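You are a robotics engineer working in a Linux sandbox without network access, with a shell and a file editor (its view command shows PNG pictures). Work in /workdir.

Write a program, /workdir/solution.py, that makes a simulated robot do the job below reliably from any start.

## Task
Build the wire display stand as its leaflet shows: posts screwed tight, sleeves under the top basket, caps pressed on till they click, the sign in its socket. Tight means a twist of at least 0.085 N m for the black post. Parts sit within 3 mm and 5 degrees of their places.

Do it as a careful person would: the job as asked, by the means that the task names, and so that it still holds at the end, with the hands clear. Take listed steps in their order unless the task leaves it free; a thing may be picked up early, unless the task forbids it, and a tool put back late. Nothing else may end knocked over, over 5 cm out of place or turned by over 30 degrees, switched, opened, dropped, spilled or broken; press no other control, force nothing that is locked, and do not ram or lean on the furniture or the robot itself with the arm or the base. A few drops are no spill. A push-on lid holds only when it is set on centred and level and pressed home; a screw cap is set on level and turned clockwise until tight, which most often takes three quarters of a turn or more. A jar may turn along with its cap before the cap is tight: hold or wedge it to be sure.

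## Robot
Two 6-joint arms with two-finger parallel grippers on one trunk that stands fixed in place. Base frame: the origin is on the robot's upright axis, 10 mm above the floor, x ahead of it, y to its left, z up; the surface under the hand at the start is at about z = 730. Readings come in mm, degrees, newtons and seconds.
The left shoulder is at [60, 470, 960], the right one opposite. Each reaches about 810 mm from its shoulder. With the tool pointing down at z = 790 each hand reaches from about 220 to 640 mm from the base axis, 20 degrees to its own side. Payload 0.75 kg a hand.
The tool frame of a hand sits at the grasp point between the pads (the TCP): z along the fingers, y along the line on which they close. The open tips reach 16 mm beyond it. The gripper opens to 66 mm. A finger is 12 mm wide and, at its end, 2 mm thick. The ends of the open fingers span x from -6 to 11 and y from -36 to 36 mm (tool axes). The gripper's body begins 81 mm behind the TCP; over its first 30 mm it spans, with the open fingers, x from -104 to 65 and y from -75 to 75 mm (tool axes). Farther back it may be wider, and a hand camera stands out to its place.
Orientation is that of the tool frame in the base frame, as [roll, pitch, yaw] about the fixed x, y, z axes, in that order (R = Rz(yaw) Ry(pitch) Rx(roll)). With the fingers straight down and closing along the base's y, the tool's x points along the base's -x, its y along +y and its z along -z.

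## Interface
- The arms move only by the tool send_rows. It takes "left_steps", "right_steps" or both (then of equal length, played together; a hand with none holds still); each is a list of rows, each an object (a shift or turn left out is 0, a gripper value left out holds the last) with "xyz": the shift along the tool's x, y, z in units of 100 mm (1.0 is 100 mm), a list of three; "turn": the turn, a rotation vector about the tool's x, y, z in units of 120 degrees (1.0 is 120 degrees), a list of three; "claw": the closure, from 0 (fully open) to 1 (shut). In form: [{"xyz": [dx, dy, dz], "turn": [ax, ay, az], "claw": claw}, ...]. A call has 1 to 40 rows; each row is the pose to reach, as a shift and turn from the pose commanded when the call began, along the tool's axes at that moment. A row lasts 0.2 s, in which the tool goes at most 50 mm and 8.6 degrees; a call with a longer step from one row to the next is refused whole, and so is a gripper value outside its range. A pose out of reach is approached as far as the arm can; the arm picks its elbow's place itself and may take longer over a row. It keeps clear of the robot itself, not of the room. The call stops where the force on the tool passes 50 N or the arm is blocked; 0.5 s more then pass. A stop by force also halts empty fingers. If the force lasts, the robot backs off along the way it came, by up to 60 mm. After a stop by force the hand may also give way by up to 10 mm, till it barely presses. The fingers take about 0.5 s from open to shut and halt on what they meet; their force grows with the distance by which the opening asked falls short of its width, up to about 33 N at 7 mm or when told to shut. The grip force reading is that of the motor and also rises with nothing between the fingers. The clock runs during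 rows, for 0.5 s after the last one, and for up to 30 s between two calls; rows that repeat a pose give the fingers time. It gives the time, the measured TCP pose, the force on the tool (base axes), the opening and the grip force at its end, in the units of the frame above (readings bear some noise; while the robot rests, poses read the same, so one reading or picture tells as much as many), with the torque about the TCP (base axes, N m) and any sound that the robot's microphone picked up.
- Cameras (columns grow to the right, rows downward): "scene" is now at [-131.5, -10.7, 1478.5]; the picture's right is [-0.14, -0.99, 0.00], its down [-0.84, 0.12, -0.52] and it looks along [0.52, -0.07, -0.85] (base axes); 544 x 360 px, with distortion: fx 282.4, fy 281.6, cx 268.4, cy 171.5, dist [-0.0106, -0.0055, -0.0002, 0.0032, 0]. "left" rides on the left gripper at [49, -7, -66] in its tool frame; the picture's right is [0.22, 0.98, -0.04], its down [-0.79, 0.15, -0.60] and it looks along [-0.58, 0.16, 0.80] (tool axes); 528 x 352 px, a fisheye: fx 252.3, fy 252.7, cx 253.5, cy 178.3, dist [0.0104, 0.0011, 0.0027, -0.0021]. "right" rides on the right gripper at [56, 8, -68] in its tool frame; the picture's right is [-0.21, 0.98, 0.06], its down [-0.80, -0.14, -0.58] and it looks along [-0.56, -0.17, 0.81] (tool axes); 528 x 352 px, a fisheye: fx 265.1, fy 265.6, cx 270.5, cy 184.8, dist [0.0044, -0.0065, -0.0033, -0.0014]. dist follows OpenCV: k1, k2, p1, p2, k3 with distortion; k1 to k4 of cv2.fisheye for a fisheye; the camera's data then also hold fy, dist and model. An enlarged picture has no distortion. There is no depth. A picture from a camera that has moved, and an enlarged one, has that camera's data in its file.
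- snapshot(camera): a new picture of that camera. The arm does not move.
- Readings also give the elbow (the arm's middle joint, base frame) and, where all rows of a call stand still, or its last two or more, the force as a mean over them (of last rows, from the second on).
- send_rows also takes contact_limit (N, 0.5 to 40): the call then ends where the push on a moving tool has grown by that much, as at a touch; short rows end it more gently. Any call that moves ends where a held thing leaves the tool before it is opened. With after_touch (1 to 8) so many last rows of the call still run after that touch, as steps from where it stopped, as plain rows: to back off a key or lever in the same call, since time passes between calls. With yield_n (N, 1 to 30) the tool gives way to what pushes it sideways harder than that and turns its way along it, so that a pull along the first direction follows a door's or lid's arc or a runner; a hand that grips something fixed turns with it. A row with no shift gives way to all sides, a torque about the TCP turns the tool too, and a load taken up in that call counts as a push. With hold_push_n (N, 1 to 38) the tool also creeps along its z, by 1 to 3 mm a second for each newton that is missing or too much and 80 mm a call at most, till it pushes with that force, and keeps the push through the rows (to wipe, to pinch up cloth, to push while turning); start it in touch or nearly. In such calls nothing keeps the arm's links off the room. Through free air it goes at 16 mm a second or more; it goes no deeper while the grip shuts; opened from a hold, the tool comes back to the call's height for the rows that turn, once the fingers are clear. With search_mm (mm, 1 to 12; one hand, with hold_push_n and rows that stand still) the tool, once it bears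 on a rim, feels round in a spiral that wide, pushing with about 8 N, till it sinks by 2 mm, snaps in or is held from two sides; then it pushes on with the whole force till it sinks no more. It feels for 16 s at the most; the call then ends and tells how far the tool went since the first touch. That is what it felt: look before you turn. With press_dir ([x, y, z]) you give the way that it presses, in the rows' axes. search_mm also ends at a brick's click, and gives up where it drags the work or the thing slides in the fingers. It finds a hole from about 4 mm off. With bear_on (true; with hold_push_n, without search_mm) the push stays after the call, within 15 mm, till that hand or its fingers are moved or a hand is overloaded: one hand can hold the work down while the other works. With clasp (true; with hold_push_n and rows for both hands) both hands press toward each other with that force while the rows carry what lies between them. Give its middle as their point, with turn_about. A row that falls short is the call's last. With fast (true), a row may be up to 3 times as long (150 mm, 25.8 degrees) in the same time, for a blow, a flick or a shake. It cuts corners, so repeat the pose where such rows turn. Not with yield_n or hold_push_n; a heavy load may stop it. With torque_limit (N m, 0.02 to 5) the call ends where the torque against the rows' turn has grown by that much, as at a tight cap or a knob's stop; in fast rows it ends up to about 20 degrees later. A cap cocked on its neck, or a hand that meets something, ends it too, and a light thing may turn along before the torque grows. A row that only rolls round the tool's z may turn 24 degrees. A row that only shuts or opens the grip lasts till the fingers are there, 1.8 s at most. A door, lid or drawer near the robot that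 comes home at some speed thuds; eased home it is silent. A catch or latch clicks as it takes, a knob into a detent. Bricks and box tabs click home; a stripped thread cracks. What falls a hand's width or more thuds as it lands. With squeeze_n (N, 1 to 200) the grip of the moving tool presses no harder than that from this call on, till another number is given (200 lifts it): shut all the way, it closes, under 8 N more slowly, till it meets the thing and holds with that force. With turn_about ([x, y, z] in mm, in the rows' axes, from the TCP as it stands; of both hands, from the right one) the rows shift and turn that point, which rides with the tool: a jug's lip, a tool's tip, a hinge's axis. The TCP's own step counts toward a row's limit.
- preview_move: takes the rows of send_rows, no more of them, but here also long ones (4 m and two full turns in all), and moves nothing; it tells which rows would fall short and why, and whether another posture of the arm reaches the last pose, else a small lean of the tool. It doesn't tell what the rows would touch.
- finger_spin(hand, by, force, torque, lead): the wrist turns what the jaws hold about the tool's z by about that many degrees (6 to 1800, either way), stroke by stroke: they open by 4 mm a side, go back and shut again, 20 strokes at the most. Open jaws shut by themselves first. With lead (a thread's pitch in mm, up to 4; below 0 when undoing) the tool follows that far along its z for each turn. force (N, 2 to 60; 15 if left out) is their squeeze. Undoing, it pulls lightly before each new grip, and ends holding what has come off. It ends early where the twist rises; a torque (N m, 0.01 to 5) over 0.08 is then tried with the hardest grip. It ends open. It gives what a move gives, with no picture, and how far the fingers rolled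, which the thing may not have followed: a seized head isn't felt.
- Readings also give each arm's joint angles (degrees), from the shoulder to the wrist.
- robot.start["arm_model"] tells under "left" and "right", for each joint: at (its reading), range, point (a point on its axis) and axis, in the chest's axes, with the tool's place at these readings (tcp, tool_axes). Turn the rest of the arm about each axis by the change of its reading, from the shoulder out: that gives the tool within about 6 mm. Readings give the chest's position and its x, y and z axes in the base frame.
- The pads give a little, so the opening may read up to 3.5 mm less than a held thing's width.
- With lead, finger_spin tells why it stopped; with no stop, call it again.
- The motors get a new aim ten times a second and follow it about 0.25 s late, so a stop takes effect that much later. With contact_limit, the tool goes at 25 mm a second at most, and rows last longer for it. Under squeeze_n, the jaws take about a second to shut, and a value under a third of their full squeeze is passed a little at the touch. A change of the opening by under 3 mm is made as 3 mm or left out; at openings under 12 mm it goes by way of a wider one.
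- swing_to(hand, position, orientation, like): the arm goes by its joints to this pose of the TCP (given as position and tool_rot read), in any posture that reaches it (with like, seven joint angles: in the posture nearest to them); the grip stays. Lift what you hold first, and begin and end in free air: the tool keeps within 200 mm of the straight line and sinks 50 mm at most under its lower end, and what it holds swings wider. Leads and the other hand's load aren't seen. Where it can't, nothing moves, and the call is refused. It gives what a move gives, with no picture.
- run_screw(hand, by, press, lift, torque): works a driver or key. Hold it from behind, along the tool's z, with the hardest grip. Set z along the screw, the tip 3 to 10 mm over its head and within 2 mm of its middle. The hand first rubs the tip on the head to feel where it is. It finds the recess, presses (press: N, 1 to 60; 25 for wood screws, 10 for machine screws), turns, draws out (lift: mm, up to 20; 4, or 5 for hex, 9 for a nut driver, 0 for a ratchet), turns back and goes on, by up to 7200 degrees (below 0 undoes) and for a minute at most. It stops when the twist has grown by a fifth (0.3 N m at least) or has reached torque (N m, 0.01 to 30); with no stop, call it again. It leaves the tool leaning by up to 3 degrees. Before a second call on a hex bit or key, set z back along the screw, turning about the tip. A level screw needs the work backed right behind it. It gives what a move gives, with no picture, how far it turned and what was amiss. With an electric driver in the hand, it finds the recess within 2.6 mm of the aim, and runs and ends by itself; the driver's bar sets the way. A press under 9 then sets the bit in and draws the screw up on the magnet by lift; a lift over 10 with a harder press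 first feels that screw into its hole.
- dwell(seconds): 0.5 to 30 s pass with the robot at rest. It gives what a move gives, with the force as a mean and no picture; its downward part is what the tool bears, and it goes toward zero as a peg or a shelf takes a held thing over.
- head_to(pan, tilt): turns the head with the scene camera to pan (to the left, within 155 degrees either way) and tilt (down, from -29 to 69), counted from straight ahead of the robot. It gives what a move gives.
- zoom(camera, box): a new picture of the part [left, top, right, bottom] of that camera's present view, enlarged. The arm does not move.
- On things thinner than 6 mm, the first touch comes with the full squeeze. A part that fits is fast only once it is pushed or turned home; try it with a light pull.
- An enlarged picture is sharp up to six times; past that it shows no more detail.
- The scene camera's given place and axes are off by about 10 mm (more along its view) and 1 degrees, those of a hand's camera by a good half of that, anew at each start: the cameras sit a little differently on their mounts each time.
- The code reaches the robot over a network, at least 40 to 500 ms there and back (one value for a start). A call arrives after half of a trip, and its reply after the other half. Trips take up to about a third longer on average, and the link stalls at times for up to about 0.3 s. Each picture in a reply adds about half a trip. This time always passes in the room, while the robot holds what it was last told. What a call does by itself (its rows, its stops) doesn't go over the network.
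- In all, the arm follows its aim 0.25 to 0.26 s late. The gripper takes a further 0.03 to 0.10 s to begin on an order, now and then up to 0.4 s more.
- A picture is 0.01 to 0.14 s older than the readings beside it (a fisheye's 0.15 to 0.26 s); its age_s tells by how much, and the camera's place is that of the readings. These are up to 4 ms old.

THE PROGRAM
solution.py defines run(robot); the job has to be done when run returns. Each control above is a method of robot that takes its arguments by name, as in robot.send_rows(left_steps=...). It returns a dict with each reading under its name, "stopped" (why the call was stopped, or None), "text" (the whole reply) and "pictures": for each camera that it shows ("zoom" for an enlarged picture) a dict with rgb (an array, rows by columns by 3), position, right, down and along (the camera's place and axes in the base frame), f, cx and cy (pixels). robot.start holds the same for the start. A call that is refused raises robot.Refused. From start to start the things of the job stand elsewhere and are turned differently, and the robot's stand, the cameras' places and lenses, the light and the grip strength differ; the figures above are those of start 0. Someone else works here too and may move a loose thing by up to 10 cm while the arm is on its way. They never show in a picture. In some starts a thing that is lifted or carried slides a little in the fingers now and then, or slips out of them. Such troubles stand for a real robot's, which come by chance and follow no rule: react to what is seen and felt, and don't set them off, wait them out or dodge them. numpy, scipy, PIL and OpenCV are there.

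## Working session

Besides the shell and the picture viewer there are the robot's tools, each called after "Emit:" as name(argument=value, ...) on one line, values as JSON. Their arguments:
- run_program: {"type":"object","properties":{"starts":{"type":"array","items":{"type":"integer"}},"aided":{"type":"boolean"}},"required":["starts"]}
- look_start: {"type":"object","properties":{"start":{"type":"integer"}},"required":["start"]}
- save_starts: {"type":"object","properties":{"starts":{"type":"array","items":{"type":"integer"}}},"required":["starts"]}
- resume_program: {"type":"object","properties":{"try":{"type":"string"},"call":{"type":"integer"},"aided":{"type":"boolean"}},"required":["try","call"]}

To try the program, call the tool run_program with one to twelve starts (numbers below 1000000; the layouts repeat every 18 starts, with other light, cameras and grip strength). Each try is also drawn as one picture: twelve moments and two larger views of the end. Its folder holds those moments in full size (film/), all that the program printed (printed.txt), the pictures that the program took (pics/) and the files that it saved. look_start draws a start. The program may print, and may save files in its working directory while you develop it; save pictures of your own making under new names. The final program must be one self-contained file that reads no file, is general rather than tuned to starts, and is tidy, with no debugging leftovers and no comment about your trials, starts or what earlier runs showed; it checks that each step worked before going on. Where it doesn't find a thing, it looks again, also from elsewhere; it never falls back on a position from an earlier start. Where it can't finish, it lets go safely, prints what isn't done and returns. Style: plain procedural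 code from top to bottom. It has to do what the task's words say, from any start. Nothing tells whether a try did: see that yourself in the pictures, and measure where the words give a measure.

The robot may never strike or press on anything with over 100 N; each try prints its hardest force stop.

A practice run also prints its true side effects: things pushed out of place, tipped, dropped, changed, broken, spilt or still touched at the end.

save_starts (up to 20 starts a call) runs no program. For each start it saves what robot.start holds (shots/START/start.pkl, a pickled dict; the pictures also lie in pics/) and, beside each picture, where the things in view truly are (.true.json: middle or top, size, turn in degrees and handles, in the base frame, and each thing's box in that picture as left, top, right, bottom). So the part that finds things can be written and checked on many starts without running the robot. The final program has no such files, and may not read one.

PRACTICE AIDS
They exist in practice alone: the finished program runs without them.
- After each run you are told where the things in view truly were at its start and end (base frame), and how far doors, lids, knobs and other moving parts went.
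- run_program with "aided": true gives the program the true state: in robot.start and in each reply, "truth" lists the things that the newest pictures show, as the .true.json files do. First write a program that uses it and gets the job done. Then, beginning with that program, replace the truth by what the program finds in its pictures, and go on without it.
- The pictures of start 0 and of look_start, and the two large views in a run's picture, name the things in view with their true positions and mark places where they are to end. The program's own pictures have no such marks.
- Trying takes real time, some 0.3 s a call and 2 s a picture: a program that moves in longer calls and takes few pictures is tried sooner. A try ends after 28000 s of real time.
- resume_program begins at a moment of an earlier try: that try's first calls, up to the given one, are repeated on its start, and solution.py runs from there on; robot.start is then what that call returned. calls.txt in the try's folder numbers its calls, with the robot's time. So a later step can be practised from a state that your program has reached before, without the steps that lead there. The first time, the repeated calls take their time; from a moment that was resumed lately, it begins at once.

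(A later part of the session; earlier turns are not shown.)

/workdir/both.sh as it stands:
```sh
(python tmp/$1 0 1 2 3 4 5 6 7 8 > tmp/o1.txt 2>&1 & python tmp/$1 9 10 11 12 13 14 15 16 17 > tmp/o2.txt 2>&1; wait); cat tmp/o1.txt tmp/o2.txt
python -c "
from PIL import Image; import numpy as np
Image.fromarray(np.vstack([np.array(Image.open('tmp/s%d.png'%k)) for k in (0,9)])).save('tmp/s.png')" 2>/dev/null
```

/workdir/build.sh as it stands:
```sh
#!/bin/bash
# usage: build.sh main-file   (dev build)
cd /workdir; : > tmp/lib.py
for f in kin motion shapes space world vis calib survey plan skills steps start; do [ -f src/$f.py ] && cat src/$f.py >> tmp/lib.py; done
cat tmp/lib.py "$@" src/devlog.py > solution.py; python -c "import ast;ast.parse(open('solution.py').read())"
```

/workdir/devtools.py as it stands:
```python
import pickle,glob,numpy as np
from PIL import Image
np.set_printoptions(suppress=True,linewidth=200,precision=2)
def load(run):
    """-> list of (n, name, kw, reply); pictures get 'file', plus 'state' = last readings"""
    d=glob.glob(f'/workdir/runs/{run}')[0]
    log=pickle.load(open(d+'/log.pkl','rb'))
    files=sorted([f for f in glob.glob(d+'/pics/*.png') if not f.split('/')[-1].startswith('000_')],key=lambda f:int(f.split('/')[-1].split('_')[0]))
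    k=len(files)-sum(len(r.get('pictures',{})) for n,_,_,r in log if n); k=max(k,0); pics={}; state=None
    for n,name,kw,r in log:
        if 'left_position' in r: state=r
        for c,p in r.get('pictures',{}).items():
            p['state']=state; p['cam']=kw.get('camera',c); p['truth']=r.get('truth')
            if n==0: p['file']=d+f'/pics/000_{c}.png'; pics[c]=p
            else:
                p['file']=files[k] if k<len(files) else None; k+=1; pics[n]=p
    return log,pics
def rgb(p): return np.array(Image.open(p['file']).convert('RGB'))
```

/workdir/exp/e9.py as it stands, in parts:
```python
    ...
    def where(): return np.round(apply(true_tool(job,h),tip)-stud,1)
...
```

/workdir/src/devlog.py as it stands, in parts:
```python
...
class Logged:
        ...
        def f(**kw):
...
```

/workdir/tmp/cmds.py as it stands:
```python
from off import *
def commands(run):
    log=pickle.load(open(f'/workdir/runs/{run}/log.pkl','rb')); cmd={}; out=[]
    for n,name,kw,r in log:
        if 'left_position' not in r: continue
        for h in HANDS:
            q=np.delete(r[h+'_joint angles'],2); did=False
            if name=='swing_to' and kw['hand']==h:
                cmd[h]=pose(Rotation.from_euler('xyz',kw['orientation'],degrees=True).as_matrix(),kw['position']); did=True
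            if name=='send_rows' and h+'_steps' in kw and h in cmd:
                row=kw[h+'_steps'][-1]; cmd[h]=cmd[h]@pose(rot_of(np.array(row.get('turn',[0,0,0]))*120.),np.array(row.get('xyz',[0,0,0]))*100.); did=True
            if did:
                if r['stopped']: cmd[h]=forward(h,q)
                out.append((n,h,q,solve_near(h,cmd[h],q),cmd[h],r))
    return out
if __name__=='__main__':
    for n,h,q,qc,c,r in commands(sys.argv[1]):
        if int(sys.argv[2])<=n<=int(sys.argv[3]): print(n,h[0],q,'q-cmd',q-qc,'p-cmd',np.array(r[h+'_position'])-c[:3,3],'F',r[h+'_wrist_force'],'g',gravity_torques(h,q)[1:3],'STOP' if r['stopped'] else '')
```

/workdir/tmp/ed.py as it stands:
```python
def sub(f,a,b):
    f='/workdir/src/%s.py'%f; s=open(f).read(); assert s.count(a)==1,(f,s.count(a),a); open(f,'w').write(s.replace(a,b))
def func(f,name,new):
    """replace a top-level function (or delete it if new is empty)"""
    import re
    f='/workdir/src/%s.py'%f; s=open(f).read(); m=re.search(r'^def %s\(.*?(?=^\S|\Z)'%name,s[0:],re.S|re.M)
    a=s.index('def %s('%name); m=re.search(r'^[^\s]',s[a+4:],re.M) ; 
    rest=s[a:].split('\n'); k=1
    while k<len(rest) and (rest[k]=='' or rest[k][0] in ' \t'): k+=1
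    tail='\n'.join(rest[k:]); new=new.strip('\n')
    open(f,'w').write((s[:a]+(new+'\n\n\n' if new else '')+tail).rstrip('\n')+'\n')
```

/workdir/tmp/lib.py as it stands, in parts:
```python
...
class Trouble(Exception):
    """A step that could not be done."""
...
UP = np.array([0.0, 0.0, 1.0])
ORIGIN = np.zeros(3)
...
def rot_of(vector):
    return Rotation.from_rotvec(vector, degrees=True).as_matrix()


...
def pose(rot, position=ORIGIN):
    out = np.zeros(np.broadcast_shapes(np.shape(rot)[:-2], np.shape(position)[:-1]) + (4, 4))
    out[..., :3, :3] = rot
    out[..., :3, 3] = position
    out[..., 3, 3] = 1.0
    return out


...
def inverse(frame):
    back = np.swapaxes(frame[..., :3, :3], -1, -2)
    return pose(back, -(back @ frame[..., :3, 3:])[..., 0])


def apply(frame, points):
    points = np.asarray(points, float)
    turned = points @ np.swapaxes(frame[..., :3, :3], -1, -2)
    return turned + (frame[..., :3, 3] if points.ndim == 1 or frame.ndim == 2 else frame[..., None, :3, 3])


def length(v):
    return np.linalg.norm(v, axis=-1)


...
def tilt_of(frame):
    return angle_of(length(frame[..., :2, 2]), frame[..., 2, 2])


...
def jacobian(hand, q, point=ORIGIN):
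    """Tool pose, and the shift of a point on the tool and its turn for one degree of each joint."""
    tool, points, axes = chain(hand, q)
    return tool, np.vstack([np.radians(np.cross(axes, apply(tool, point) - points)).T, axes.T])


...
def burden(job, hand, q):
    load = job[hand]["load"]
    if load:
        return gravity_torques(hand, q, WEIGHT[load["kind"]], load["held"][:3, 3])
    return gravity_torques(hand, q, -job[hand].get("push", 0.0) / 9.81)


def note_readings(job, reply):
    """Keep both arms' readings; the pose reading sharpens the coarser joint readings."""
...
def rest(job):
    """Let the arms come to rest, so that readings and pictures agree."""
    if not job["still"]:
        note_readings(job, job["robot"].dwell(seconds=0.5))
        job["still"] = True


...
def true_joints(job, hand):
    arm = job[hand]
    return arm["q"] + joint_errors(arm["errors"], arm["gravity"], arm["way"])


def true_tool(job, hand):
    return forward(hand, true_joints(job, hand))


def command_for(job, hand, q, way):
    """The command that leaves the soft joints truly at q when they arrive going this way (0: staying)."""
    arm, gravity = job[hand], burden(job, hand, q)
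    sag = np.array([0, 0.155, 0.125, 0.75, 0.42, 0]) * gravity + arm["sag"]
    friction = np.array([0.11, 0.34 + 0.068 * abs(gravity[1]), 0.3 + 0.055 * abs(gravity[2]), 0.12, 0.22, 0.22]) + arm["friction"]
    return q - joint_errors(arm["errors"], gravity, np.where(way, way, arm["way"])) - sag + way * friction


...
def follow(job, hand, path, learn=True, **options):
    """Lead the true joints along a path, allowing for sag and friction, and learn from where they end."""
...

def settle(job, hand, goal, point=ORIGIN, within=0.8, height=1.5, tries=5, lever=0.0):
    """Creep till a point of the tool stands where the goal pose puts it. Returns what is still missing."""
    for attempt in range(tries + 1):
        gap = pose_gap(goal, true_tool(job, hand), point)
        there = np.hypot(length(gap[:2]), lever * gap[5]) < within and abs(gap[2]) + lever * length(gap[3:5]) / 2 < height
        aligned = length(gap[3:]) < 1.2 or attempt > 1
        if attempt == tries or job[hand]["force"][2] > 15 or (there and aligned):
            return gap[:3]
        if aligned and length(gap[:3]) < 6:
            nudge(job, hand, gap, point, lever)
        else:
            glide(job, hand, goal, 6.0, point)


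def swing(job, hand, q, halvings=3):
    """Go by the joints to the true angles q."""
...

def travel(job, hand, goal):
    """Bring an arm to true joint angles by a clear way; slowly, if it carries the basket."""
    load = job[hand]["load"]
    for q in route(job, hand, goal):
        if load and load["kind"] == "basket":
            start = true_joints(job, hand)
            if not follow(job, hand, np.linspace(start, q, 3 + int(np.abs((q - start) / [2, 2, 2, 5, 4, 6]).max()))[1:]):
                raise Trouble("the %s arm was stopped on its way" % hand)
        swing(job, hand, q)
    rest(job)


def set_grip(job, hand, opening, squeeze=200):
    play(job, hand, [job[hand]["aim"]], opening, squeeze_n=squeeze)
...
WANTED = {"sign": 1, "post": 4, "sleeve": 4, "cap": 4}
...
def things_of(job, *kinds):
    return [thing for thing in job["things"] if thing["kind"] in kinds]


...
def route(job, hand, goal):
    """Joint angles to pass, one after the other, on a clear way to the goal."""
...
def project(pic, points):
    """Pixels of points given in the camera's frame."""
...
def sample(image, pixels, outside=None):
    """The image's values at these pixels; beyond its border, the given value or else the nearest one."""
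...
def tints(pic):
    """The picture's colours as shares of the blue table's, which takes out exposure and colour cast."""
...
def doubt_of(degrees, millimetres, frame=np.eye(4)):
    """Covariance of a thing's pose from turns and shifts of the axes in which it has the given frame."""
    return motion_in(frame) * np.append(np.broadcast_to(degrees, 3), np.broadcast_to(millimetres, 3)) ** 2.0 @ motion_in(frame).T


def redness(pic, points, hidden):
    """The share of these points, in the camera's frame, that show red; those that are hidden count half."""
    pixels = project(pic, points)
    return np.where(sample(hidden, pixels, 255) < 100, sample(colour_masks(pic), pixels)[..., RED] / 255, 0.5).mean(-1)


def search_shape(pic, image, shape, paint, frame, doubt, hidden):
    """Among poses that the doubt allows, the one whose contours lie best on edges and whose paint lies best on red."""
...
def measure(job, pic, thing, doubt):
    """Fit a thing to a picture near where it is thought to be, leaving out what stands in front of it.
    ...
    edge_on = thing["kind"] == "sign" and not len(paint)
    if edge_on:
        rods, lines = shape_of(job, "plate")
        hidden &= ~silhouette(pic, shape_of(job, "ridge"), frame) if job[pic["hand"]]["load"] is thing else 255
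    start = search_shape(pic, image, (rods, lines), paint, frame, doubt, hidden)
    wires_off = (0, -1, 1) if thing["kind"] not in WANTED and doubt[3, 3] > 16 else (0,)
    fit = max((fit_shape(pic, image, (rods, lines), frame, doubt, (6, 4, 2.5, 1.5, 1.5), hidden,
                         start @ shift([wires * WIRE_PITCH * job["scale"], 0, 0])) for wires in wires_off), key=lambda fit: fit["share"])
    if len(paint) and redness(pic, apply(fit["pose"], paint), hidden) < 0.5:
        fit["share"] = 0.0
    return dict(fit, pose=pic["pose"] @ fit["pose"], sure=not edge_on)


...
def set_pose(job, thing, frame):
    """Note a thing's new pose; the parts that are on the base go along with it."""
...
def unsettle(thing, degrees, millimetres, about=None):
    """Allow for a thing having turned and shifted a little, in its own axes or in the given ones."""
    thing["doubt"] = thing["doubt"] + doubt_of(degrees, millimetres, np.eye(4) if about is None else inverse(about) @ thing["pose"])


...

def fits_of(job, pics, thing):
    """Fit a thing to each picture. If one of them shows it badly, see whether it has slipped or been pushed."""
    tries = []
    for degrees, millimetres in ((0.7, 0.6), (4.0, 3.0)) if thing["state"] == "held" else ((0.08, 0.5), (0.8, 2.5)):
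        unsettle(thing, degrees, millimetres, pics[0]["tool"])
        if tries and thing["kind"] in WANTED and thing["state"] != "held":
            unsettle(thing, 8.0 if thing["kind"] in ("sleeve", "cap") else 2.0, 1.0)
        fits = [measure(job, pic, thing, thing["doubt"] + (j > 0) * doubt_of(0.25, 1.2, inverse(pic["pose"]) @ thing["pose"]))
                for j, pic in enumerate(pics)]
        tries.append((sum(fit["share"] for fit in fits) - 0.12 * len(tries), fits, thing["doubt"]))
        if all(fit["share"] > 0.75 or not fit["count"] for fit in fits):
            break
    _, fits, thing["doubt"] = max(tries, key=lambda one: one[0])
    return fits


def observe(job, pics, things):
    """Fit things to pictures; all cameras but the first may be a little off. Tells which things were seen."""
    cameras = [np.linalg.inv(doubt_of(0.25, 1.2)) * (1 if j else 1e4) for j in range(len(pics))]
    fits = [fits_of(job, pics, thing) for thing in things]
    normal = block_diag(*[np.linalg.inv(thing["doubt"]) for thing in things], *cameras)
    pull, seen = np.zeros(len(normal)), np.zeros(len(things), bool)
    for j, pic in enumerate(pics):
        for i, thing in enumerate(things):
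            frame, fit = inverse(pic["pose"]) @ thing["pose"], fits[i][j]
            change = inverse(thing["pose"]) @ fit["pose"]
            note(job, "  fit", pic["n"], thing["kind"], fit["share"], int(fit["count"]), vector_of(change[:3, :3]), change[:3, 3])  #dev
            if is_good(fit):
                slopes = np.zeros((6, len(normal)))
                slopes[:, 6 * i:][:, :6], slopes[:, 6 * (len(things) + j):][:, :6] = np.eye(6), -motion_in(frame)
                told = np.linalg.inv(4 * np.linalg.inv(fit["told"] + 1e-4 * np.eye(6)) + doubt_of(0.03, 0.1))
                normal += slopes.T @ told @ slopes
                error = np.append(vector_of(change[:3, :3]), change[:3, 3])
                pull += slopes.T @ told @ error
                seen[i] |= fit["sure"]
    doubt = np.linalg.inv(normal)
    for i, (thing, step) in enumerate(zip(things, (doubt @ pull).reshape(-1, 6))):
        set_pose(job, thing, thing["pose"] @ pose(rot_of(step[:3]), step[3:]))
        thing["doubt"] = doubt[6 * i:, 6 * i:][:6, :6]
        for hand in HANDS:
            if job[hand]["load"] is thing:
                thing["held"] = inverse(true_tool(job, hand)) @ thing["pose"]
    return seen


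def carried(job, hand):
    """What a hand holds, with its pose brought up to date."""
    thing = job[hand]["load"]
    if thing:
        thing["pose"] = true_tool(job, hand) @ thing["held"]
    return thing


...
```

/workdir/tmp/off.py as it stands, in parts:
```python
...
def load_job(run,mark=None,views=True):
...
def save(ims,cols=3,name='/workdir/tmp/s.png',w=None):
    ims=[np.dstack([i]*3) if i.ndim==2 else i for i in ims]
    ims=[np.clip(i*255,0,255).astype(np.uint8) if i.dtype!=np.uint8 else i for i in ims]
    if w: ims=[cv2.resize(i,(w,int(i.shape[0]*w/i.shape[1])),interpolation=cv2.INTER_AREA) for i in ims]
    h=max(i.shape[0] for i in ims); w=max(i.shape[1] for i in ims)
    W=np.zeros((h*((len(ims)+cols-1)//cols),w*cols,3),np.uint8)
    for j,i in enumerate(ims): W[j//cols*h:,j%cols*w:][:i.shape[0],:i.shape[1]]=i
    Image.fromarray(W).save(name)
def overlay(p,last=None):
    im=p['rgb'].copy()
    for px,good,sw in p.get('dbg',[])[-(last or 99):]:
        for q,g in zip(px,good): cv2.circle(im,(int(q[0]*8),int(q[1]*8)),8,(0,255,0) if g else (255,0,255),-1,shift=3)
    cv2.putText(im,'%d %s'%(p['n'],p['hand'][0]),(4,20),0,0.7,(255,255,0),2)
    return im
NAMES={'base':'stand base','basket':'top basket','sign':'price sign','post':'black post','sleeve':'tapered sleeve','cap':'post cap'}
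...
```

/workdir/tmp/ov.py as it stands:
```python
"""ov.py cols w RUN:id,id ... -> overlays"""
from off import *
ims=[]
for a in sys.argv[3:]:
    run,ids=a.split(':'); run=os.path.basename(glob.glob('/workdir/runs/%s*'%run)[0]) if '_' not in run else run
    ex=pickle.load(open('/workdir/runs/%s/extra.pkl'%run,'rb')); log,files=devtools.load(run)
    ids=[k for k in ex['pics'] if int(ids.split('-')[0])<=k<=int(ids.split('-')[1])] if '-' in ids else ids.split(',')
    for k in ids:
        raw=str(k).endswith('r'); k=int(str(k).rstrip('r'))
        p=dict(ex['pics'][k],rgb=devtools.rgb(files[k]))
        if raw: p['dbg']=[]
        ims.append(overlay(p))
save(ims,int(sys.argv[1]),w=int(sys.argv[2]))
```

View /workdir/tmp/s.png

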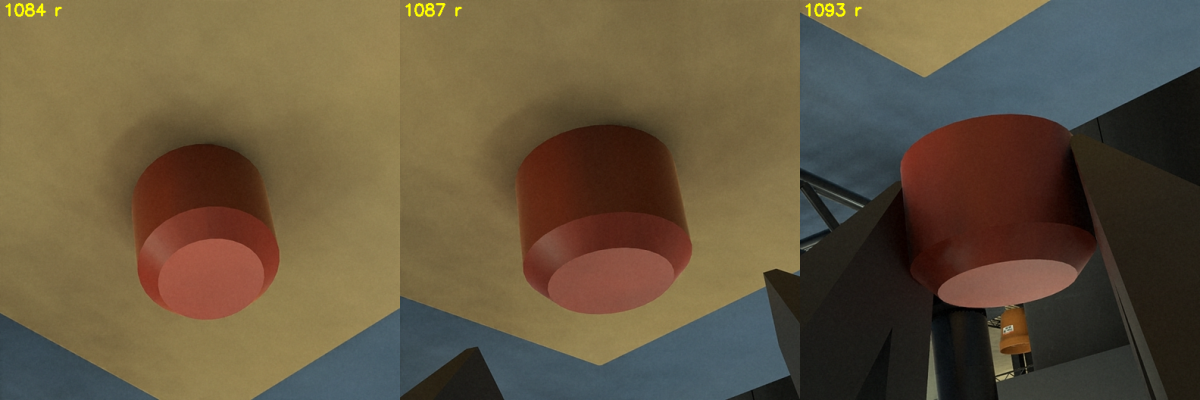

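```bash
cd /workdir
grep -v '  fit' runs/041_start45/notes.txt | tail -22 | cut -c1-160; grep '  fit' runs/041_start45/notes.txt | tail -8; cd tmp; python ov.py 2 520 041_start45:680,681
```

```text
653 placed sleeve [ 1.57 -0.56  0.14]
653 MARK on-sleeve0
653 MARK sleeve0
653 fetch sleeve 3 right 0.34 8.00
665 close in sleeve [1.14 0.27 0.1 ]
666 grip right sleeve 19.20 [-1.12  0.    0.06]
667 MARK has-sleeve3
691 probe sleeve 0 [-0.21  1.06  3.69] [-2.48  1.26  0.41] [ -3.9 -10.    7.9]
700 probe sleeve 1 [ 0.15 -0.16  2.68] [-2.9   0.23  0.2 ] [-3.3 -8.4  9.1]
714 probe sleeve 2 [ 0.25 -0.62  3.1 ] [-2.83  0.48  0.18] [-3.1 -6.9  9. ]
722 probe sleeve 3 [0.45 1.03 3.53] [-2.42  1.69  0.14] [-4.2 -9.9  7.9]
731 probe sleeve 4 [-1.   -0.17  3.19] [-4.98  1.04  0.25] [-3.6 -9.5  8.9]
738 probe sleeve 5 [ 1.52 -1.42  2.22] [-1.44 -0.48  0.18] [-4.6 -7.5  7.3]
745 probe sleeve 6 [-0.71  1.57  3.96] [-3.91  3.19  0.38] [-3.7 -8.8  7.5]
759 probe sleeve 7 [-1.6  -1.69  3.66] [-5.15 -0.75  0.3 ] [ -5.4 -10.3   9.5]
768 probe sleeve 8 [2.27 0.55 2.38] [-1.47  1.81  0.  ] [-3.8 -8.3  8.5]
775 probe sleeve 9 [-2.29  1.11  1.57] [-3.71  1.69  0.54] [-4.2 -6.4  7.5]
786 probe sleeve 10 [ 1.35 -2.74  4.48] [-1.06 -1.47 -0.11] [-3.3 -7.7  7. ]
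800 probe sleeve 11 [0.58 3.26 1.96] [-1.34  3.85  0.2 ] [-1.9 -5.3 10.7]
814 probe sleeve 12 [-2.37 -0.9   3.52] [-5.67 -0.53  0.05] [ -4.5 -11.3   7.9]
824 probe sleeve 13 [ 2.97 -0.88  2.87] [ 0.37 -0.51 -0.01] [-1.9 -7.3  8.5]
<lambda>:2268 > fit_part:2237 > insert:2018 <run_path>.Trouble: the sleeve does not go onto its seat
804   fit 803 sleeve 0.99 110 [-0.    0.08 -0.08] [-0.05 -0.01  0.02]
804   fit 803 base 0.70 322 [-0.02 -0.01 -0.01] [-0.08 -0.2   0.03]
804   fit 804 sleeve 0.83 78 [-0.15 -0.24 -0.03] [ 0.95  0.12 -0.22]
804   fit 804 base 0.72 92 [ 0.08  0.05 -0.01] [ 0.09  0.18 -0.5 ]
818   fit 817 sleeve 1.00 111 [-0.07  0.09  0.  ] [-0.09 -0.03  0.06]
818   fit 817 base 0.73 349 [ 0.02 -0.02 -0.01] [0.04 0.02 0.08]
818   fit 818 sleeve 0.81 77 [ 0.01 -0.25 -0.03] [0.68 0.33 0.15]
818   fit 818 base 0.83 92 [ 0.07  0.04 -0.02] [ 0.17  0.07 -0.37]
```

View /workdir/tmp/s.png

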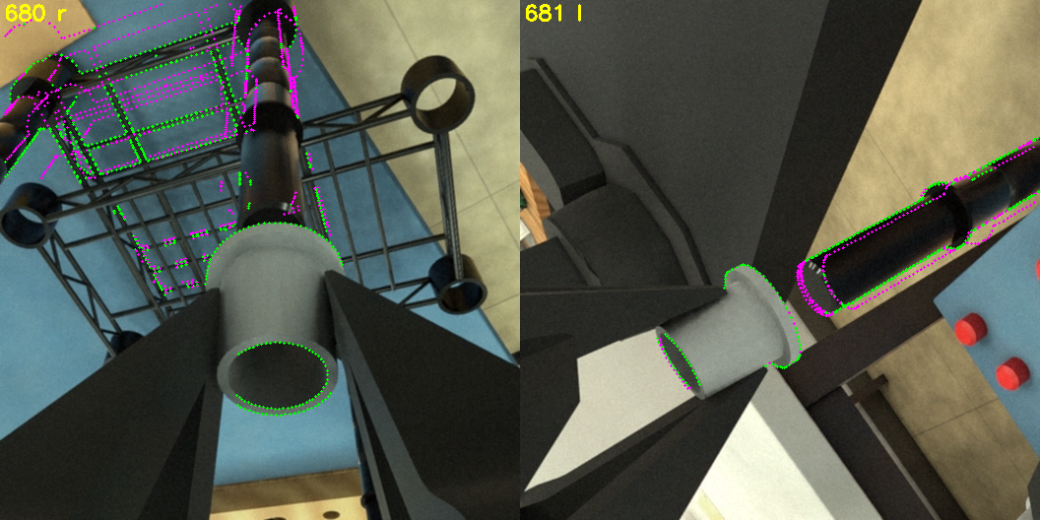

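```bash
cd /workdir/tmp; cat > a1.py <<'E'
from off import *
job=load_job('041_start45','has-sleeve3',False); job['verbose']=0
post=[p for p in things_of(job,'post') if p['corner']==3][0]; base=job['base']; sl=job['right']['load']
R={n:r for n,_,_,r in job['log'] if 'right_position' in r}
ims=[]
unsettle(base,(0.2,0.2,0.7),(2,2,1))
ks=[k for k in job['ex']['pics'] if k>=680]
for a,b in list(zip(ks[::2],ks[1::2]))[:6]:
    note_readings(job,R[max(n for n in R if n<a)]); carried(job,'right')
    P=[job['pic'](a),job['pic'](b)]
    observe(job,P,[sl,base]); o=[]
    for p in P:
        p['dbg']=[]; f=measure(job,p,post,doubt_of(0.3,(2,2,1))); g=measure(job,p,sl,doubt_of(0.5,1.5)); top=UP*150*job['scale']
        o+=['%.2f %d'%(f['share'],f['count']),apply(inverse(base['pose'])@f['pose'],top)-apply(inverse(base['pose'])@post['pose'],top), apply(inverse(base['pose']),g['pose'][:3,3])-apply(inverse(base['pose'])@f['pose'],top)]
    print(a,*o,'model',apply(inverse(base['pose']),sl['pose'][:3,3])-apply(inverse(base['pose'])@post['pose'],top))
print(sl['pose'][:3,3],tilt_of(sl['pose']),post['pose'][:3,3],tilt_of(base['pose']))
print([t for n,_,_,r in job['log'] if n==a for t in r['truth'] if t['name'] in('black post','tapered sleeve') and length(np.array(t['centre'][:2])-post['pose'][:2,3])<20])
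save([overlay(p) for p in P],2)
E
python a1.py
```

```text
680 0.60 117 [-0.05  0.02  0.05] [-0.36 -0.42 15.47] 0.79 150 [ 0.66  0.34 -0.02] [-1.54 -0.55 15.72] model [-0.55 -0.38 15.37]
694 0.66 108 [-0.04 -0.13  0.12] [-0.91  0.4  10.7 ] 0.83 146 [-0.05  0.18 -0.08] [-1.9   0.19 10.89] model [-1.08  0.29 10.72]
703 0.61 97 [-0.2  -0.01  0.09] [-2.31 -0.21  7.1 ] 0.82 111 [ 0.2   0.09 -0.25] [-3.39 -0.32  7.53] model [-2.62 -0.21  7.1 ]
717 0.62 98 [-0.39  0.    0.09] [-0.79  0.43  6.82] 0.77 108 [ 0.04 -0.02 -0.02] [-2.41  0.32  7.39] model [-1.25  0.43  6.85]
725 0.62 99 [-0.11 -0.11  0.08] [-1.67  2.37  6.84] 0.79 109 [ 0.51 -0.09 -0.17] [-2.89  2.17  7.46] model [-1.78  2.25  6.92]
734 0.63 100 [-0.37 -0.04  0.13] [-2.91  1.46  5.64] 0.87 95 [ 0.33  0.15 -0.38] [-4.28  1.33  6.16] model [-3.34  1.42  5.72]
[292.07 -25.85 948.13] 0.4007690145136425 [289.73 -28.57 800.56] 0.11508951638696152
[{'name': 'tapered sleeve', 'centre': [294.0, -27.0, 962.0], 'size': [27.0, 27.0, 25.0], 'yaw': -18.0, 'tilt': 0, 'foot_top_z': [950.0, 975.0]}, {'name': 'black post', 'centre': [292.0, -30.0, 873.0], 'size': [19.0, 19.0, 142.0], 'yaw': 27.0, 'tilt': 0, 'foot_top_z': [802.0, 944.0]}]
```

View /workdir/tmp/s.png

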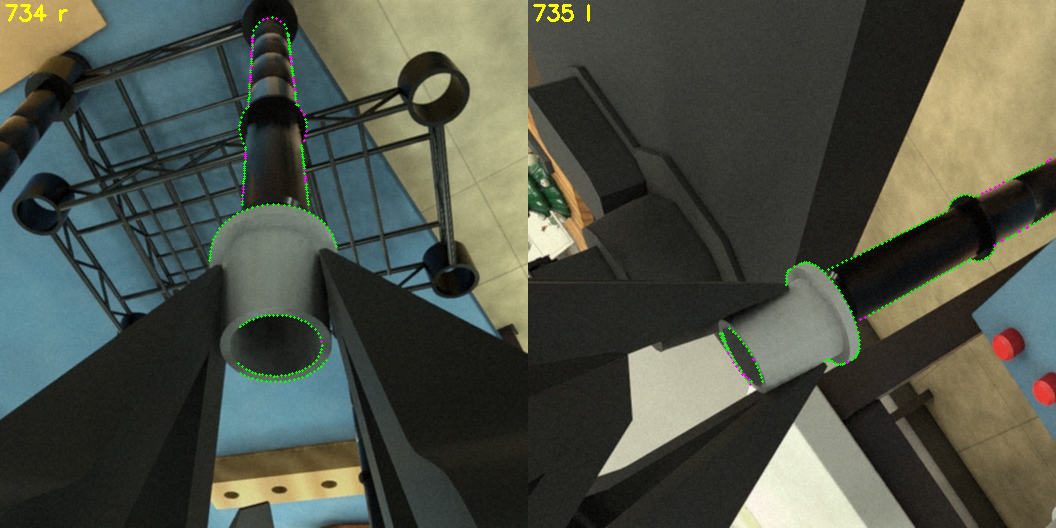

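```bash
cd /workdir/tmp; cat v7.py; cat > a1.py <<'E'
from off import *
job=load_job('041_start45','has-sleeve3',False); job['verbose']=0
base=job['base']; sl=job['right']['load']; last=None
for n,name,kw,r in job['log']:
    if (696<=n<=701 or 727<=n<=732 or 743<=n<=746) and name=='send_rows':
        note_readings(job,r); q=job['right']['q']; p=apply(inverse(base['pose'])@true_tool(job,'right')@sl['held'],ORIGIN)
        print(n,len(kw['right_steps']),q if last is None else q-last,p,np.array(kw['right_steps'][-1]['xyz'])*100,np.array(kw['right_steps'][-1]['turn'])*120,job['right']['force'],job['right']['way']); last=q
print(base['pose'][:3,:3].T@jacobian('right',q,sl['held'][:3,3])[1][:3])
print(job['right']['errors'],job['right']['sag'],job['right']['friction'])
E
python a1.py
```

```text
from cmds import *
for n,h,q,qc,c,r in commands(sys.argv[1]):
    if int(sys.argv[2])<=n<=int(sys.argv[3]): print(n,h[0],q[[0,1,2,4]],'cmd',qc[[0,1,2,4]],'q-cmd',(q-qc)[[0,1,2,4]],'F',r[h+'_wrist_force'])
696 3 [62.63 23.03 75.04 -0.37 73.58  1.11] [105.54 -57.35 201.79] [ 8.05 -0.84 11.17] [-0.45  0.58 -0.52] [3.9 8.6 2.7] [ 1. -1. -1.  1.  1. -1.]
697 1 [-0.05  0.49  0.04  0.05 -0.54 -0.08] [103.56 -56.93 197.72] [-0.36 -0.77 16.17] [0.22 1.57 0.29] [-4.5 -8.8  3.2] [ 0.79  0.96 -0.85  1.   -1.   -1.  ]
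698 1 [-0.01  0.05 -0.25 -0.    0.59 -0.01] [104.91 -56.91 198.38] [ -0.28   2.45 -17.18] [-0.1  -1.52 -0.34] [ 0.  -1.5 -2.7] [ 0.73  1.   -1.    0.99  1.   -1.  ]
699 1 [ 0.   -0.01  0.01 -0.   -0.09  0.  ] [104.58 -56.89 198.48] [-2.58 -0.02  5.39] [ 0.01  0.34 -0.  ] [-2.9 -4.6 -0.3] [ 0.74  0.94 -0.95  0.99  0.64 -1.  ]
700 4 [-0.06  0.37 -0.07  0.12 -0.7  -0.2 ] [101.51 -56.5  196.02] [ 5.48 -0.   19.74] [ 0.04  2.5  -0.01] [-3.3 -8.4  9.1] [ 0.48  1.   -1.    1.   -1.   -1.  ]
701 3 [ 0.02 -0.06 -1.26  0.01  1.55 -0.09] [101.83 -56.78 202.96] [ -8.27  -0.18 -35.58] [-0.16 -3.82 -0.08] [ 0.2 -0.6 -4.4] [ 0.58  0.74 -1.    1.    1.   -1.  ]
727 2 [-0.06 -0.47  1.06 -0.1  -1.13  0.39] [101.98 -55.95 201.64] [ 5.59  5.12 10.49] [-0.1   0.76 -0.02] [4.8 6.3 3.3] [ 0.35 -1.    1.    0.6  -1.    0.54]
728 1 [ 0.11  0.26  0.1  -0.05 -0.1   0.11] [102.04 -56.74 198.91] [ 3.32  0.32 17.03] [ 0.03  2.07 -0.1 ] [-1.1 -3.5  6.8] [ 0.78  0.04  1.    0.41 -1.    0.99]
729 1 [-0.    0.03 -0.1   0.05  0.61 -0.01] [104.16 -57.07 198.87] [-2.57 -3.34 -9.87] [ 0.06 -1.14  0.47] [-3.8 -7.3  0.1] [0.77 0.16 0.61 0.61 1.   0.94]
730 1 [-0.04 -0.01  0.02 -0.01 -0.25 -0.02] [103.21 -56.61 198.95] [-1.12  0.1  -0.16] [-0.04 -0.28  0.  ] [-0.2 -0.5  2.9] [ 0.62  0.12  0.7   0.56 -0.01  0.88]
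731 4 [-0.06  0.59 -0.35 -0.09 -0.68  0.03] [ 99.23 -55.4  196.02] [ 2.15 -0.23 16.75] [ 0.05  1.81 -0.  ] [-3.6 -9.5  8.9] [ 0.38  1.   -0.69  0.2  -1.    1.  ]
732 3 [-0.02 -0.01 -0.96 -0.1   1.48 -0.  ] [100.79 -54.95 200.81] [ -8.11  -0.8  -33.41] [ 0.03 -3.36  0.08] [ 0.  -1.9 -4.7] [ 0.29  0.95 -1.   -0.2   1.    0.99]
743 2 [-0.16 -0.85  1.51  0.18 -1.07 -1.15] [103.15 -54.35 200.26] [ 6.4  -6.42 18.19] [0.5  1.94 1.3 ] [0.9 3.3 5. ] [-0.36 -1.    1.    0.51 -1.   -1.  ]
744 1 [ 0.01  0.01  0.09  0.12 -0.01 -0.16] [103.52 -54.89 199.67] [0.82 3.82 0.1 ] [-0.17  0.14 -1.17] [1.1 3.3 3.6] [-0.33 -0.97  1.    1.   -1.   -1.  ]
745 4 [-0.18  0.87 -0.73  0.09 -0.08 -0.5 ] [100.32 -53.28 196.19] [ 0.25 -0.02 15.03] [-0.07  1.55 -0.11] [-3.7 -8.8  7.5] [-1.  1. -1.  1. -1. -1.]
746 3 [-0.06  0.09 -1.74 -0.1   2.05 -0.07] [100.6  -52.41 204.26] [ -8.39  -1.06 -33.12] [-0.04 -3.19 -0.32] [-0.2 -2.  -4.2] [-1.   1.  -1.   0.6  1.  -1. ]
[[-0.86  0.17  4.49 -0.36  3.87 -0.01]
 [-8.75 -0.03 -0.45 -3.79 -0.37 -0.06]
 [ 0.02 -8.79 -5.68 -0.01 -0.48 -0.  ]]
[ 0.02  0.09 -0.31  0.23  0.26 -1.01  0.   -0.01  0.09  0.06  0.26 -0.16  0.   -0.01 -0.01 -0.    0.03  0.02] [ 0.03 -0.04  0.11 -0.01 -0.04  0.  ] [ 0.03  0.09 -0.07  0.03 -0.09  0.  ]
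```

```bash
cd /workdir/tmp; cat > probes.py <<'E'
import re,glob,sys,numpy as np
np.set_printoptions(suppress=True,precision=2,linewidth=200)
D={}
for f in sorted(sum((glob.glob('/workdir/runs/%s*/notes.txt'%a) for a in sys.argv[1:]),[])):
    seq={}
    for l in open(f):
        m=re.match(r'\d+ probe (\w+) (\d+) \[(.*?)\] \[(.*?)\]',l)
        if m:
            b,a=(np.array(m[k].split(),float) for k in (3,4)); ok=a[2]<-2.5
            D.setdefault(m[1],[]).append([*b[:2],*a[:2],ok,int(m[2])])
            if ok or m[2]=='13': seq.setdefault(m[1],[]).append(int(m[2]))
    print(f.split('/')[-2],seq)
for k,v in D.items():
    v=np.array(v); r=np.hypot(v[:,0],v[:,1]); ok=v[:,4]>0
    print(k,len(v),[ '%d/%d'%(ok[(r>=a)&(r<b)].sum(),((r>=a)&(r<b)).sum()) for a,b in ((0,.4),(.4,.8),(.8,1.3),(1.3,2),(2,9))],'after rms',np.sqrt((v[ok,2:4]**2).mean(0)),'mean',v[ok,2:4].mean(0))
E
python probes.py 03 04
```

```text
030_start16 {'post': [0, 0]}
031_start16 {'post': [0, 0], 'sleeve': [1, 0]}
032_start16 {'sleeve': [0, 1, 1], 'basket': [0]}
033_start16 {'basket': [0, 0, 1], 'cap': [1]}
034_start16 {}
035_start16 {}
036_start16 {'cap': [0, 0, 0], 'sign': [0]}
037_start16 {}
038_start16 {}
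039_start16 {}
040_start16 {'sign': [0]}
041_start39 {'post': [0, 0, 1, 0], 'sleeve': [0, 0, 0, 0], 'basket': [0, 0], 'cap': [1, 0, 5, 0], 'sign': [0]}
041_start40 {}
041_start41 {'post': [0, 2, 0]}
041_start43 {'post': [0, 1, 0, 1, 0], 'sleeve': [0, 0, 0, 1], 'basket': [0, 0], 'cap': [0, 1, 2]}
041_start45 {'post': [1, 1, 3, 1], 'sleeve': [1, 13]}
041_start48 {}
041_start51 {}
041_start60 {}
post 30 ['8/12', '7/13', '1/1', '2/2', '2/2'] after rms [0.84 0.9 ] mean [0.36 0.52]
sleeve 32 ['7/9', '6/10', '1/4', '0/1', '0/8'] after rms [0.58 0.6 ] mean [ 0.23 -0.3 ]
basket 8 ['3/3', '5/5', '0/0', '0/0', '0/0'] after rms [1.   0.84] mean [-0.12  0.52]
cap 21 ['6/13', '2/4', '2/3', '1/1', '0/0'] after rms [0.42 0.74] mean [ 0.08 -0.26]
sign 3 ['1/1', '1/1', '0/0', '0/0', '1/1'] after rms [1.54 0.69] mean [ 0.64 -0.1 ]
```

```bash
cd /workdir/tmp; cat > slip.py <<'E'
from off import *
run,mk,hand,a,b=sys.argv[1:6]
job=load_job(run,mk,False); job['verbose']=0; th=job[hand]['load']
for n,name,kw,r in job['log']:
    if int(a)<=n<=int(b) and 'right_position' in r:
        note_readings(job,r); T=true_tool(job,hand)
        ts=[t for t in r.get('truth') or [] if t['name']==NAMES[th['kind']]]
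        t=min(ts,key=lambda t:length(t['centre']-T[:3,3])) if ts else None
        print(n,name,kw.get('hand',''),r['t'],T[:3,3].round(),job[hand]['width'],t and (apply(inverse(T),t['centre']).round(),t['tilt']),r.get('heard') or '')
E
python slip.py 041_start43 has-cap2 right 1090 1103
```

```text
1090 send_rows  1781.3 [ 422. -144.  768.] 19.1 (array([ 2.,  3., 12.]), 0) 
1091 send_rows  1784.0 [ 421. -144.  820.] 19.1 (array([ 2.,  4., 12.]), 0) 
1092 dwell  1785.3 [ 421. -144.  820.] 19.1 (array([ 2.,  4., 12.]), 0) 
1094 swing_to right 1787.7 [ 433. -188.  873.] 19.1 (array([ 1.,  4., 13.]), 10) 
1095 swing_to right 1789.5 [ 479.  -54. 1023.] 19.1 (array([ 5.,  4., 10.]), 37) 
1097 swing_to right 1791.8 [ 416.   46. 1009.] 19.1 (array([ 7.,  0., 10.]), 23) 
1098 swing_to right 1793.5 [ 334.  132. 1007.] 19.1 (array([ 4., -2.,  9.]), 0) 
1099 dwell  1794.8 [ 334.  132. 1007.] 19.1 (array([ 4., -1.,  9.]), 0) 
1100 send_rows  1796.5 [ 334.  132. 1007.] 19.1 (array([ 4., -1.,  9.]), 0) 
1101 swing_to left 1798.8 [ 334.  132. 1007.] 19.1 (array([ 4., -1.,  9.]), 0) 
1102 dwell  1800.2 [ 334.  132. 1007.] 19.1 (array([ 4., -1.,  9.]), 0) 
```

```bash
cd /workdir/tmp; grep '  fit' ../runs/041_start43/notes.txt | tail -7; python ov.py 3 400 041_start43:1093,1103,1104
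```

```text
1084   fit 1084 cap 0.98 288 [ 0.1  -0.07 -0.02] [-0.89  0.39  1.06]
1087   fit 1087 cap 1.00 312 [0.07 0.07 0.  ] [ 0.13 -0.09  0.44]
1093   fit 1093 cap 1.00 182 [-0.05 -0.44 -0.01] [-0.4   0.5  -0.37]
1104   fit 1103 cap 0.19 28 [ 0.76 -0.38  0.12] [  7.13  -4.24 -11.53]
1104   fit 1103 base 0.64 371 [ 0.11 -0.1  -0.29] [-1.34  0.75  0.42]
1104   fit 1104 cap 0.03 0 [ 0.28 -0.01 -0.08] [-0.7   1.71 -2.41]
1104   fit 1104 base 0.60 1010 [-0.09  0.48 -0.18] [-0.9  -1.07 -1.1 ]
```

View /workdir/tmp/s.png

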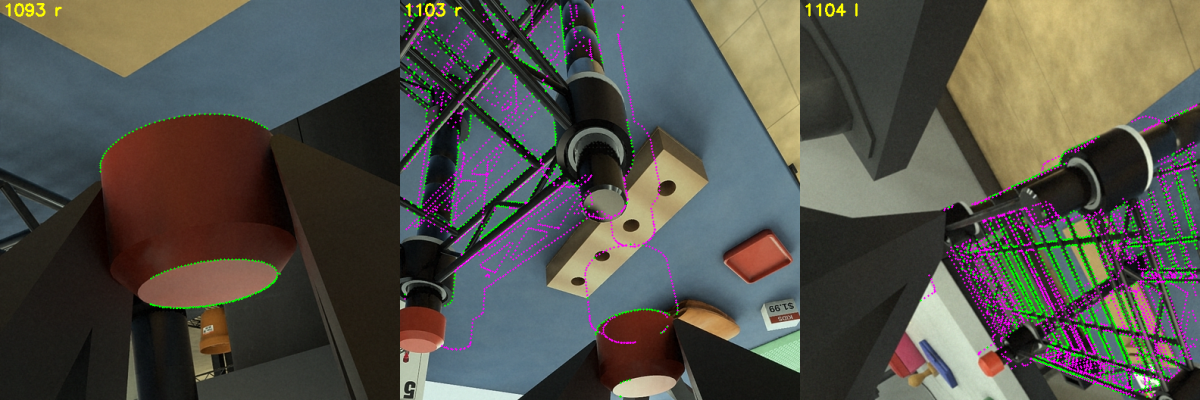

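```bash
cd /workdir/tmp; cat > e1.py <<'E'
from ed import *
sub('motion','''0.12, 0.22, 0.22]) + arm["friction"]
''','''0.12, 0.22, 0.22]) + arm["friction"]
    friction[2] -= np.interp(q[2], (25, 35, 55), (0.45, 0.2, 0.0))      # a stretched elbow is shaken loose by the aim's jitter
''')
sub('motion','''        there = np.hypot(length(gap[:2]), lever * gap[5]) < within and abs(gap[2]) + lever * length(gap[3:5]) / 2 < height
''','''        miss = max(np.hypot(length(gap[:2]), lever * gap[5]) / within, (abs(gap[2]) + lever * length(gap[3:5]) / 2) / height)
''')
sub('motion','(there and aligned)','(miss < max(1, attempt / 2.5) and aligned)')
sub('motion','within=0.8, height=1.5, tries=5,','within=0.8, height=1.5, tries=8,')
func('motion','travel','''
def travel(job, hand, goal):
    """Bring an arm to true joint angles by a clear way; slowly with the basket, or while the shoulder rises under strain."""
    load = job[hand]["load"]
    for q in route(job, hand, goal):
        start = true_joints(job, hand)
        path = np.linspace(start, q, 3 + int(np.abs((q - start) / [2, 2, 2, 5, 4, 6]).max()))[1:]
        slow = (burden(job, hand, path)[:, 1] > 8.5) & (q[1] < start[1] - 5) | bool(load and load["kind"] == "basket")
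        if slow.any() and not follow(job, hand, path[:np.flatnonzero(slow)[-1] + 1]):
            raise Trouble("the %s arm was stopped on its way" % hand)
        swing(job, hand, q)
    rest(job)
''')
func('vis','redness','''
def redness(pic, points, hidden):
    """The share of these points, in the camera's frame, that show red or pink; those that are hidden count half."""
    pixels = project(pic, points)
    red = np.log(sample(tints(pic), pixels)) @ [1, -1.5, 0.5] > 0.28
    return np.where(sample(hidden, pixels, 255) < 100, red, 0.5).mean(-1)
''')
sub('vis','''    if len(paint) and redness(pic, apply(fit["pose"], paint), hidden) < 0.5:''','''    if thing["kind"] == "sign" and not edge_on and redness(pic, apply(fit["pose"], paint), hidden) < 0.5:''')
sub('vis','''    red = np.log(sample(tints(pic), pixels)) @ [1, -1.5, 0.5] > 0.28
''','''    colours = np.log(sample(tints(pic), pixels))
    red = (colours @ [1, -1.5, 0.5] > 0.3) & (colours[..., 0] > -0.3)
''')
func('skills','fits_of','''
def fits_of(job, pics, thing):
    """Fit a thing to each picture. If one of them shows it badly, see whether it has slipped or been pushed."""
    tries = []
    if thing["state"] == "held":
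        about, levels = thing["pose"] @ inverse(thing["held"]), ((0.7, 0.6), (4.0, 3.0), ((3, 14, 3), (8, 1, 8)))
    else:
        about, levels = pics[0]["tool"], ((0.08, 0.5), (0.8, 2.5))
    for degrees, millimetres in levels:
        unsettle(thing, degrees, millimetres, about)
        if tries and thing["kind"] in WANTED and thing["state"] != "held":
            unsettle(thing, 8.0 if thing["kind"] in ("sleeve", "cap") else 2.0, 1.0)
        fits = [measure(job, pic, thing, thing["doubt"] + (j > 0) * doubt_of(0.25, 1.2, inverse(pic["pose"]) @ thing["pose"]))
                for j, pic in enumerate(pics)]
        tries.append((sum(fit["share"] for fit in fits) - 0.12 * len(tries), fits, thing["doubt"]))
        if all(fit["share"] > 0.95 - 0.2 * len(tries) or not fit["count"] for fit in fits) and any(map(is_good, fits)):
            break
    _, fits, thing["doubt"] = max(tries, key=lambda one: one[0])
    return fits
''')
sub('skills','''                told = np.linalg.inv(4 * np.linalg.inv(fit["told"] + 1e-4 * np.eye(6)) + doubt_of(0.03, 0.1))
''','''                depth = np.append(ORIGIN, inverse(frame)[:3, 3]) * (0.015 if thing["kind"] in ("sleeve", "cap") else 0.004)
                told = np.linalg.inv(4 * np.linalg.inv(fit["told"] + 1e-4 * np.eye(6)) + doubt_of(0.03, 0.1) + np.outer(depth, depth))
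''')
sub('skills','''    for i, (thing, step) in enumerate(zip(things, (doubt @ pull).reshape(-1, 6))):
        set_pose(job, thing, thing["pose"] @ pose(rot_of(step[:3]), step[3:]))
        thing["doubt"] = doubt[6 * i:, 6 * i:][:6, :6]
''','''    frames = [thing["pose"] @ pose(rot_of(step[:3]), step[3:]) for thing, step in zip(things, (doubt @ pull).reshape(-1, 6))]
    for thing, frame in zip(things, frames):
        set_pose(job, thing, frame)
    for i, thing in enumerate(things):
        thing.update(pose=frames[i] if seen[i] else thing["pose"], doubt=doubt[6 * i:, 6 * i:][:6, :6])
''')
E
python e1.py; cd ..; ./build.sh; time ./both.sh t7.py
```

```text
0 [426.  44.] -105.0 0.0 sign r6/36 park l3/12 10.2 10.9 slide r8/42 inf*:l4/36 sleeve inf:-- 4 3 5 cap 3 2 1 1 post 0 0 2 0 basket l1/0 9.2 9s
1 [414.  44.] -95.0 0.0 sign -- park l6/12 10.7 11.4 slide l3/24 inf*:l1/4 sleeve 8:r13/48 2 0 4 cap 1 2 4 inf:r8/20 post 2 0 0 0 basket l1/0 9.6 21s
2 [408. 194.] -95.0 0.0 sign l6/40 park l3/23 10.5 10.8 slide l1/8 4*:l0/0 sleeve 1 0 1 3 cap 6 3 inf:-- 1 post 0 0 0 basket l0/0 7.0 11s
3 [372.  44.] -90.0 0.0 sign r3/32 park l2/12 9.1 10.6 slide l1/12 sleeve 6 3 1 1 cap 3 1 6 1 post 1 0 0 0 basket l1/4 9.3 8s
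4 [366.   2.] -90.0 0.0 sign r1/20 park l7/15 10.2 11.2 slide l1/12 sleeve 3 1 0 1 cap 3 1 1 1 post 0 1 3 0 basket r3/4 10.0 10s
5 [390. -10.] -95.0 0.0 sign r1/20 park r7/3 11.0 11.5 slide r1/18 1*:r1/8 sleeve 0 1 4 1 cap 4 5 3 1 post 0 0 3 1 basket r1/0 10.3 11s
6 [420.  62.] -110.0 0.0 sign r3/32 park l7/28 10.2 11.2 slide l3/8 inf*:l1/0 sleeve 4 0 7 4 cap 0 2 1 2 post 0 0 0 1 basket l2/19 8.4 9s
7 [396.  20.] -90.0 0.0 sign r3/32 park l3/15 10.5 10.9 slide l1/10 sleeve 6 1 2 3 cap 5 4 1 1 post 3 1 0 0 basket l1/4 9.8 6s
8 there is no place for the base where the hands reach all its corners 7s
9 [378.  44.] -95.0 0.0 sign r3/32 park l5/19 9.9 10.9 slide l2/10 inf*:l1/8 sleeve 2 7 1 2 cap 1 1 0 4 post 0 0 1 0 basket l2/4 9.0 10s
10 [402.   2.] -95.0 0.0 sign r2/28 park l7/15 10.6 11.5 slide l1/16 sleeve 5 2 0 2 cap 1 3 4 3 post 0 1 3 0 basket l1/0 10.2 9s
11 [408.   2.] -95.0 0.0 sign r2/28 park l13/15 11.3 11.9 slide l1/10 sleeve 1 2 4 1 cap 7 2 1 2 post 0 1 4 0 basket l1/0 10.3 13s
12 [402.  92.] -115.0 0.0 sign r5/32 park l2/16 10.7 10.6 slide l2/16 inf*:l0/0 sleeve 6 3 0 2 cap 1 inf:l1/3 inf:r1/4 2 post 0 0 0 0 basket l1/8 8.0 18s
13 [408. 188.] -95.0 0.0 sign -- park l2/12 9.9 10.7 slide l4/12 sleeve 3 2 4 1 cap 2 inf:r1/8 1 3 post 0 0 0 0 basket l1/3 6.8 16s
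14 [426.  32.] -100.0 0.0 sign r>13/32 park l5/12 10.3 11.2 slide l2/18 9*:l1/16 sleeve 0 5 2 4 cap 1 4 4 inf:r7/19 post 0 0 0 3 basket l1/3 9.3 16s
15 [372.  62.] -90.0 0.0 sign r4/40 park l4/12 9.8 11.1 slide l5/32 5*:l4/32 sleeve 0 4 3 4 cap 4 1 0 9:l2/20 post 1 0 0 0 basket l1/0 9.0 15s
16 [384.  26.] -90.0 0.0 sign r3/28 park r5/28 10.0 11.0 slide r1/10 sleeve 1 5 2 0 cap 8:r6/23 2 0 2 post 0 0 0 2 basket r1/8 10.4 10s
17 [396.  26.] -95.0 0.0 sign r3/32 park l4/15 9.9 11.0 slide l1/8 sleeve 1 6 3 2 cap 0 7 3 2 post 0 0 0 2 basket r1/12 10.5 7s
real	1m55.529s
user	3m18.435s
sys	0m3.542s
```

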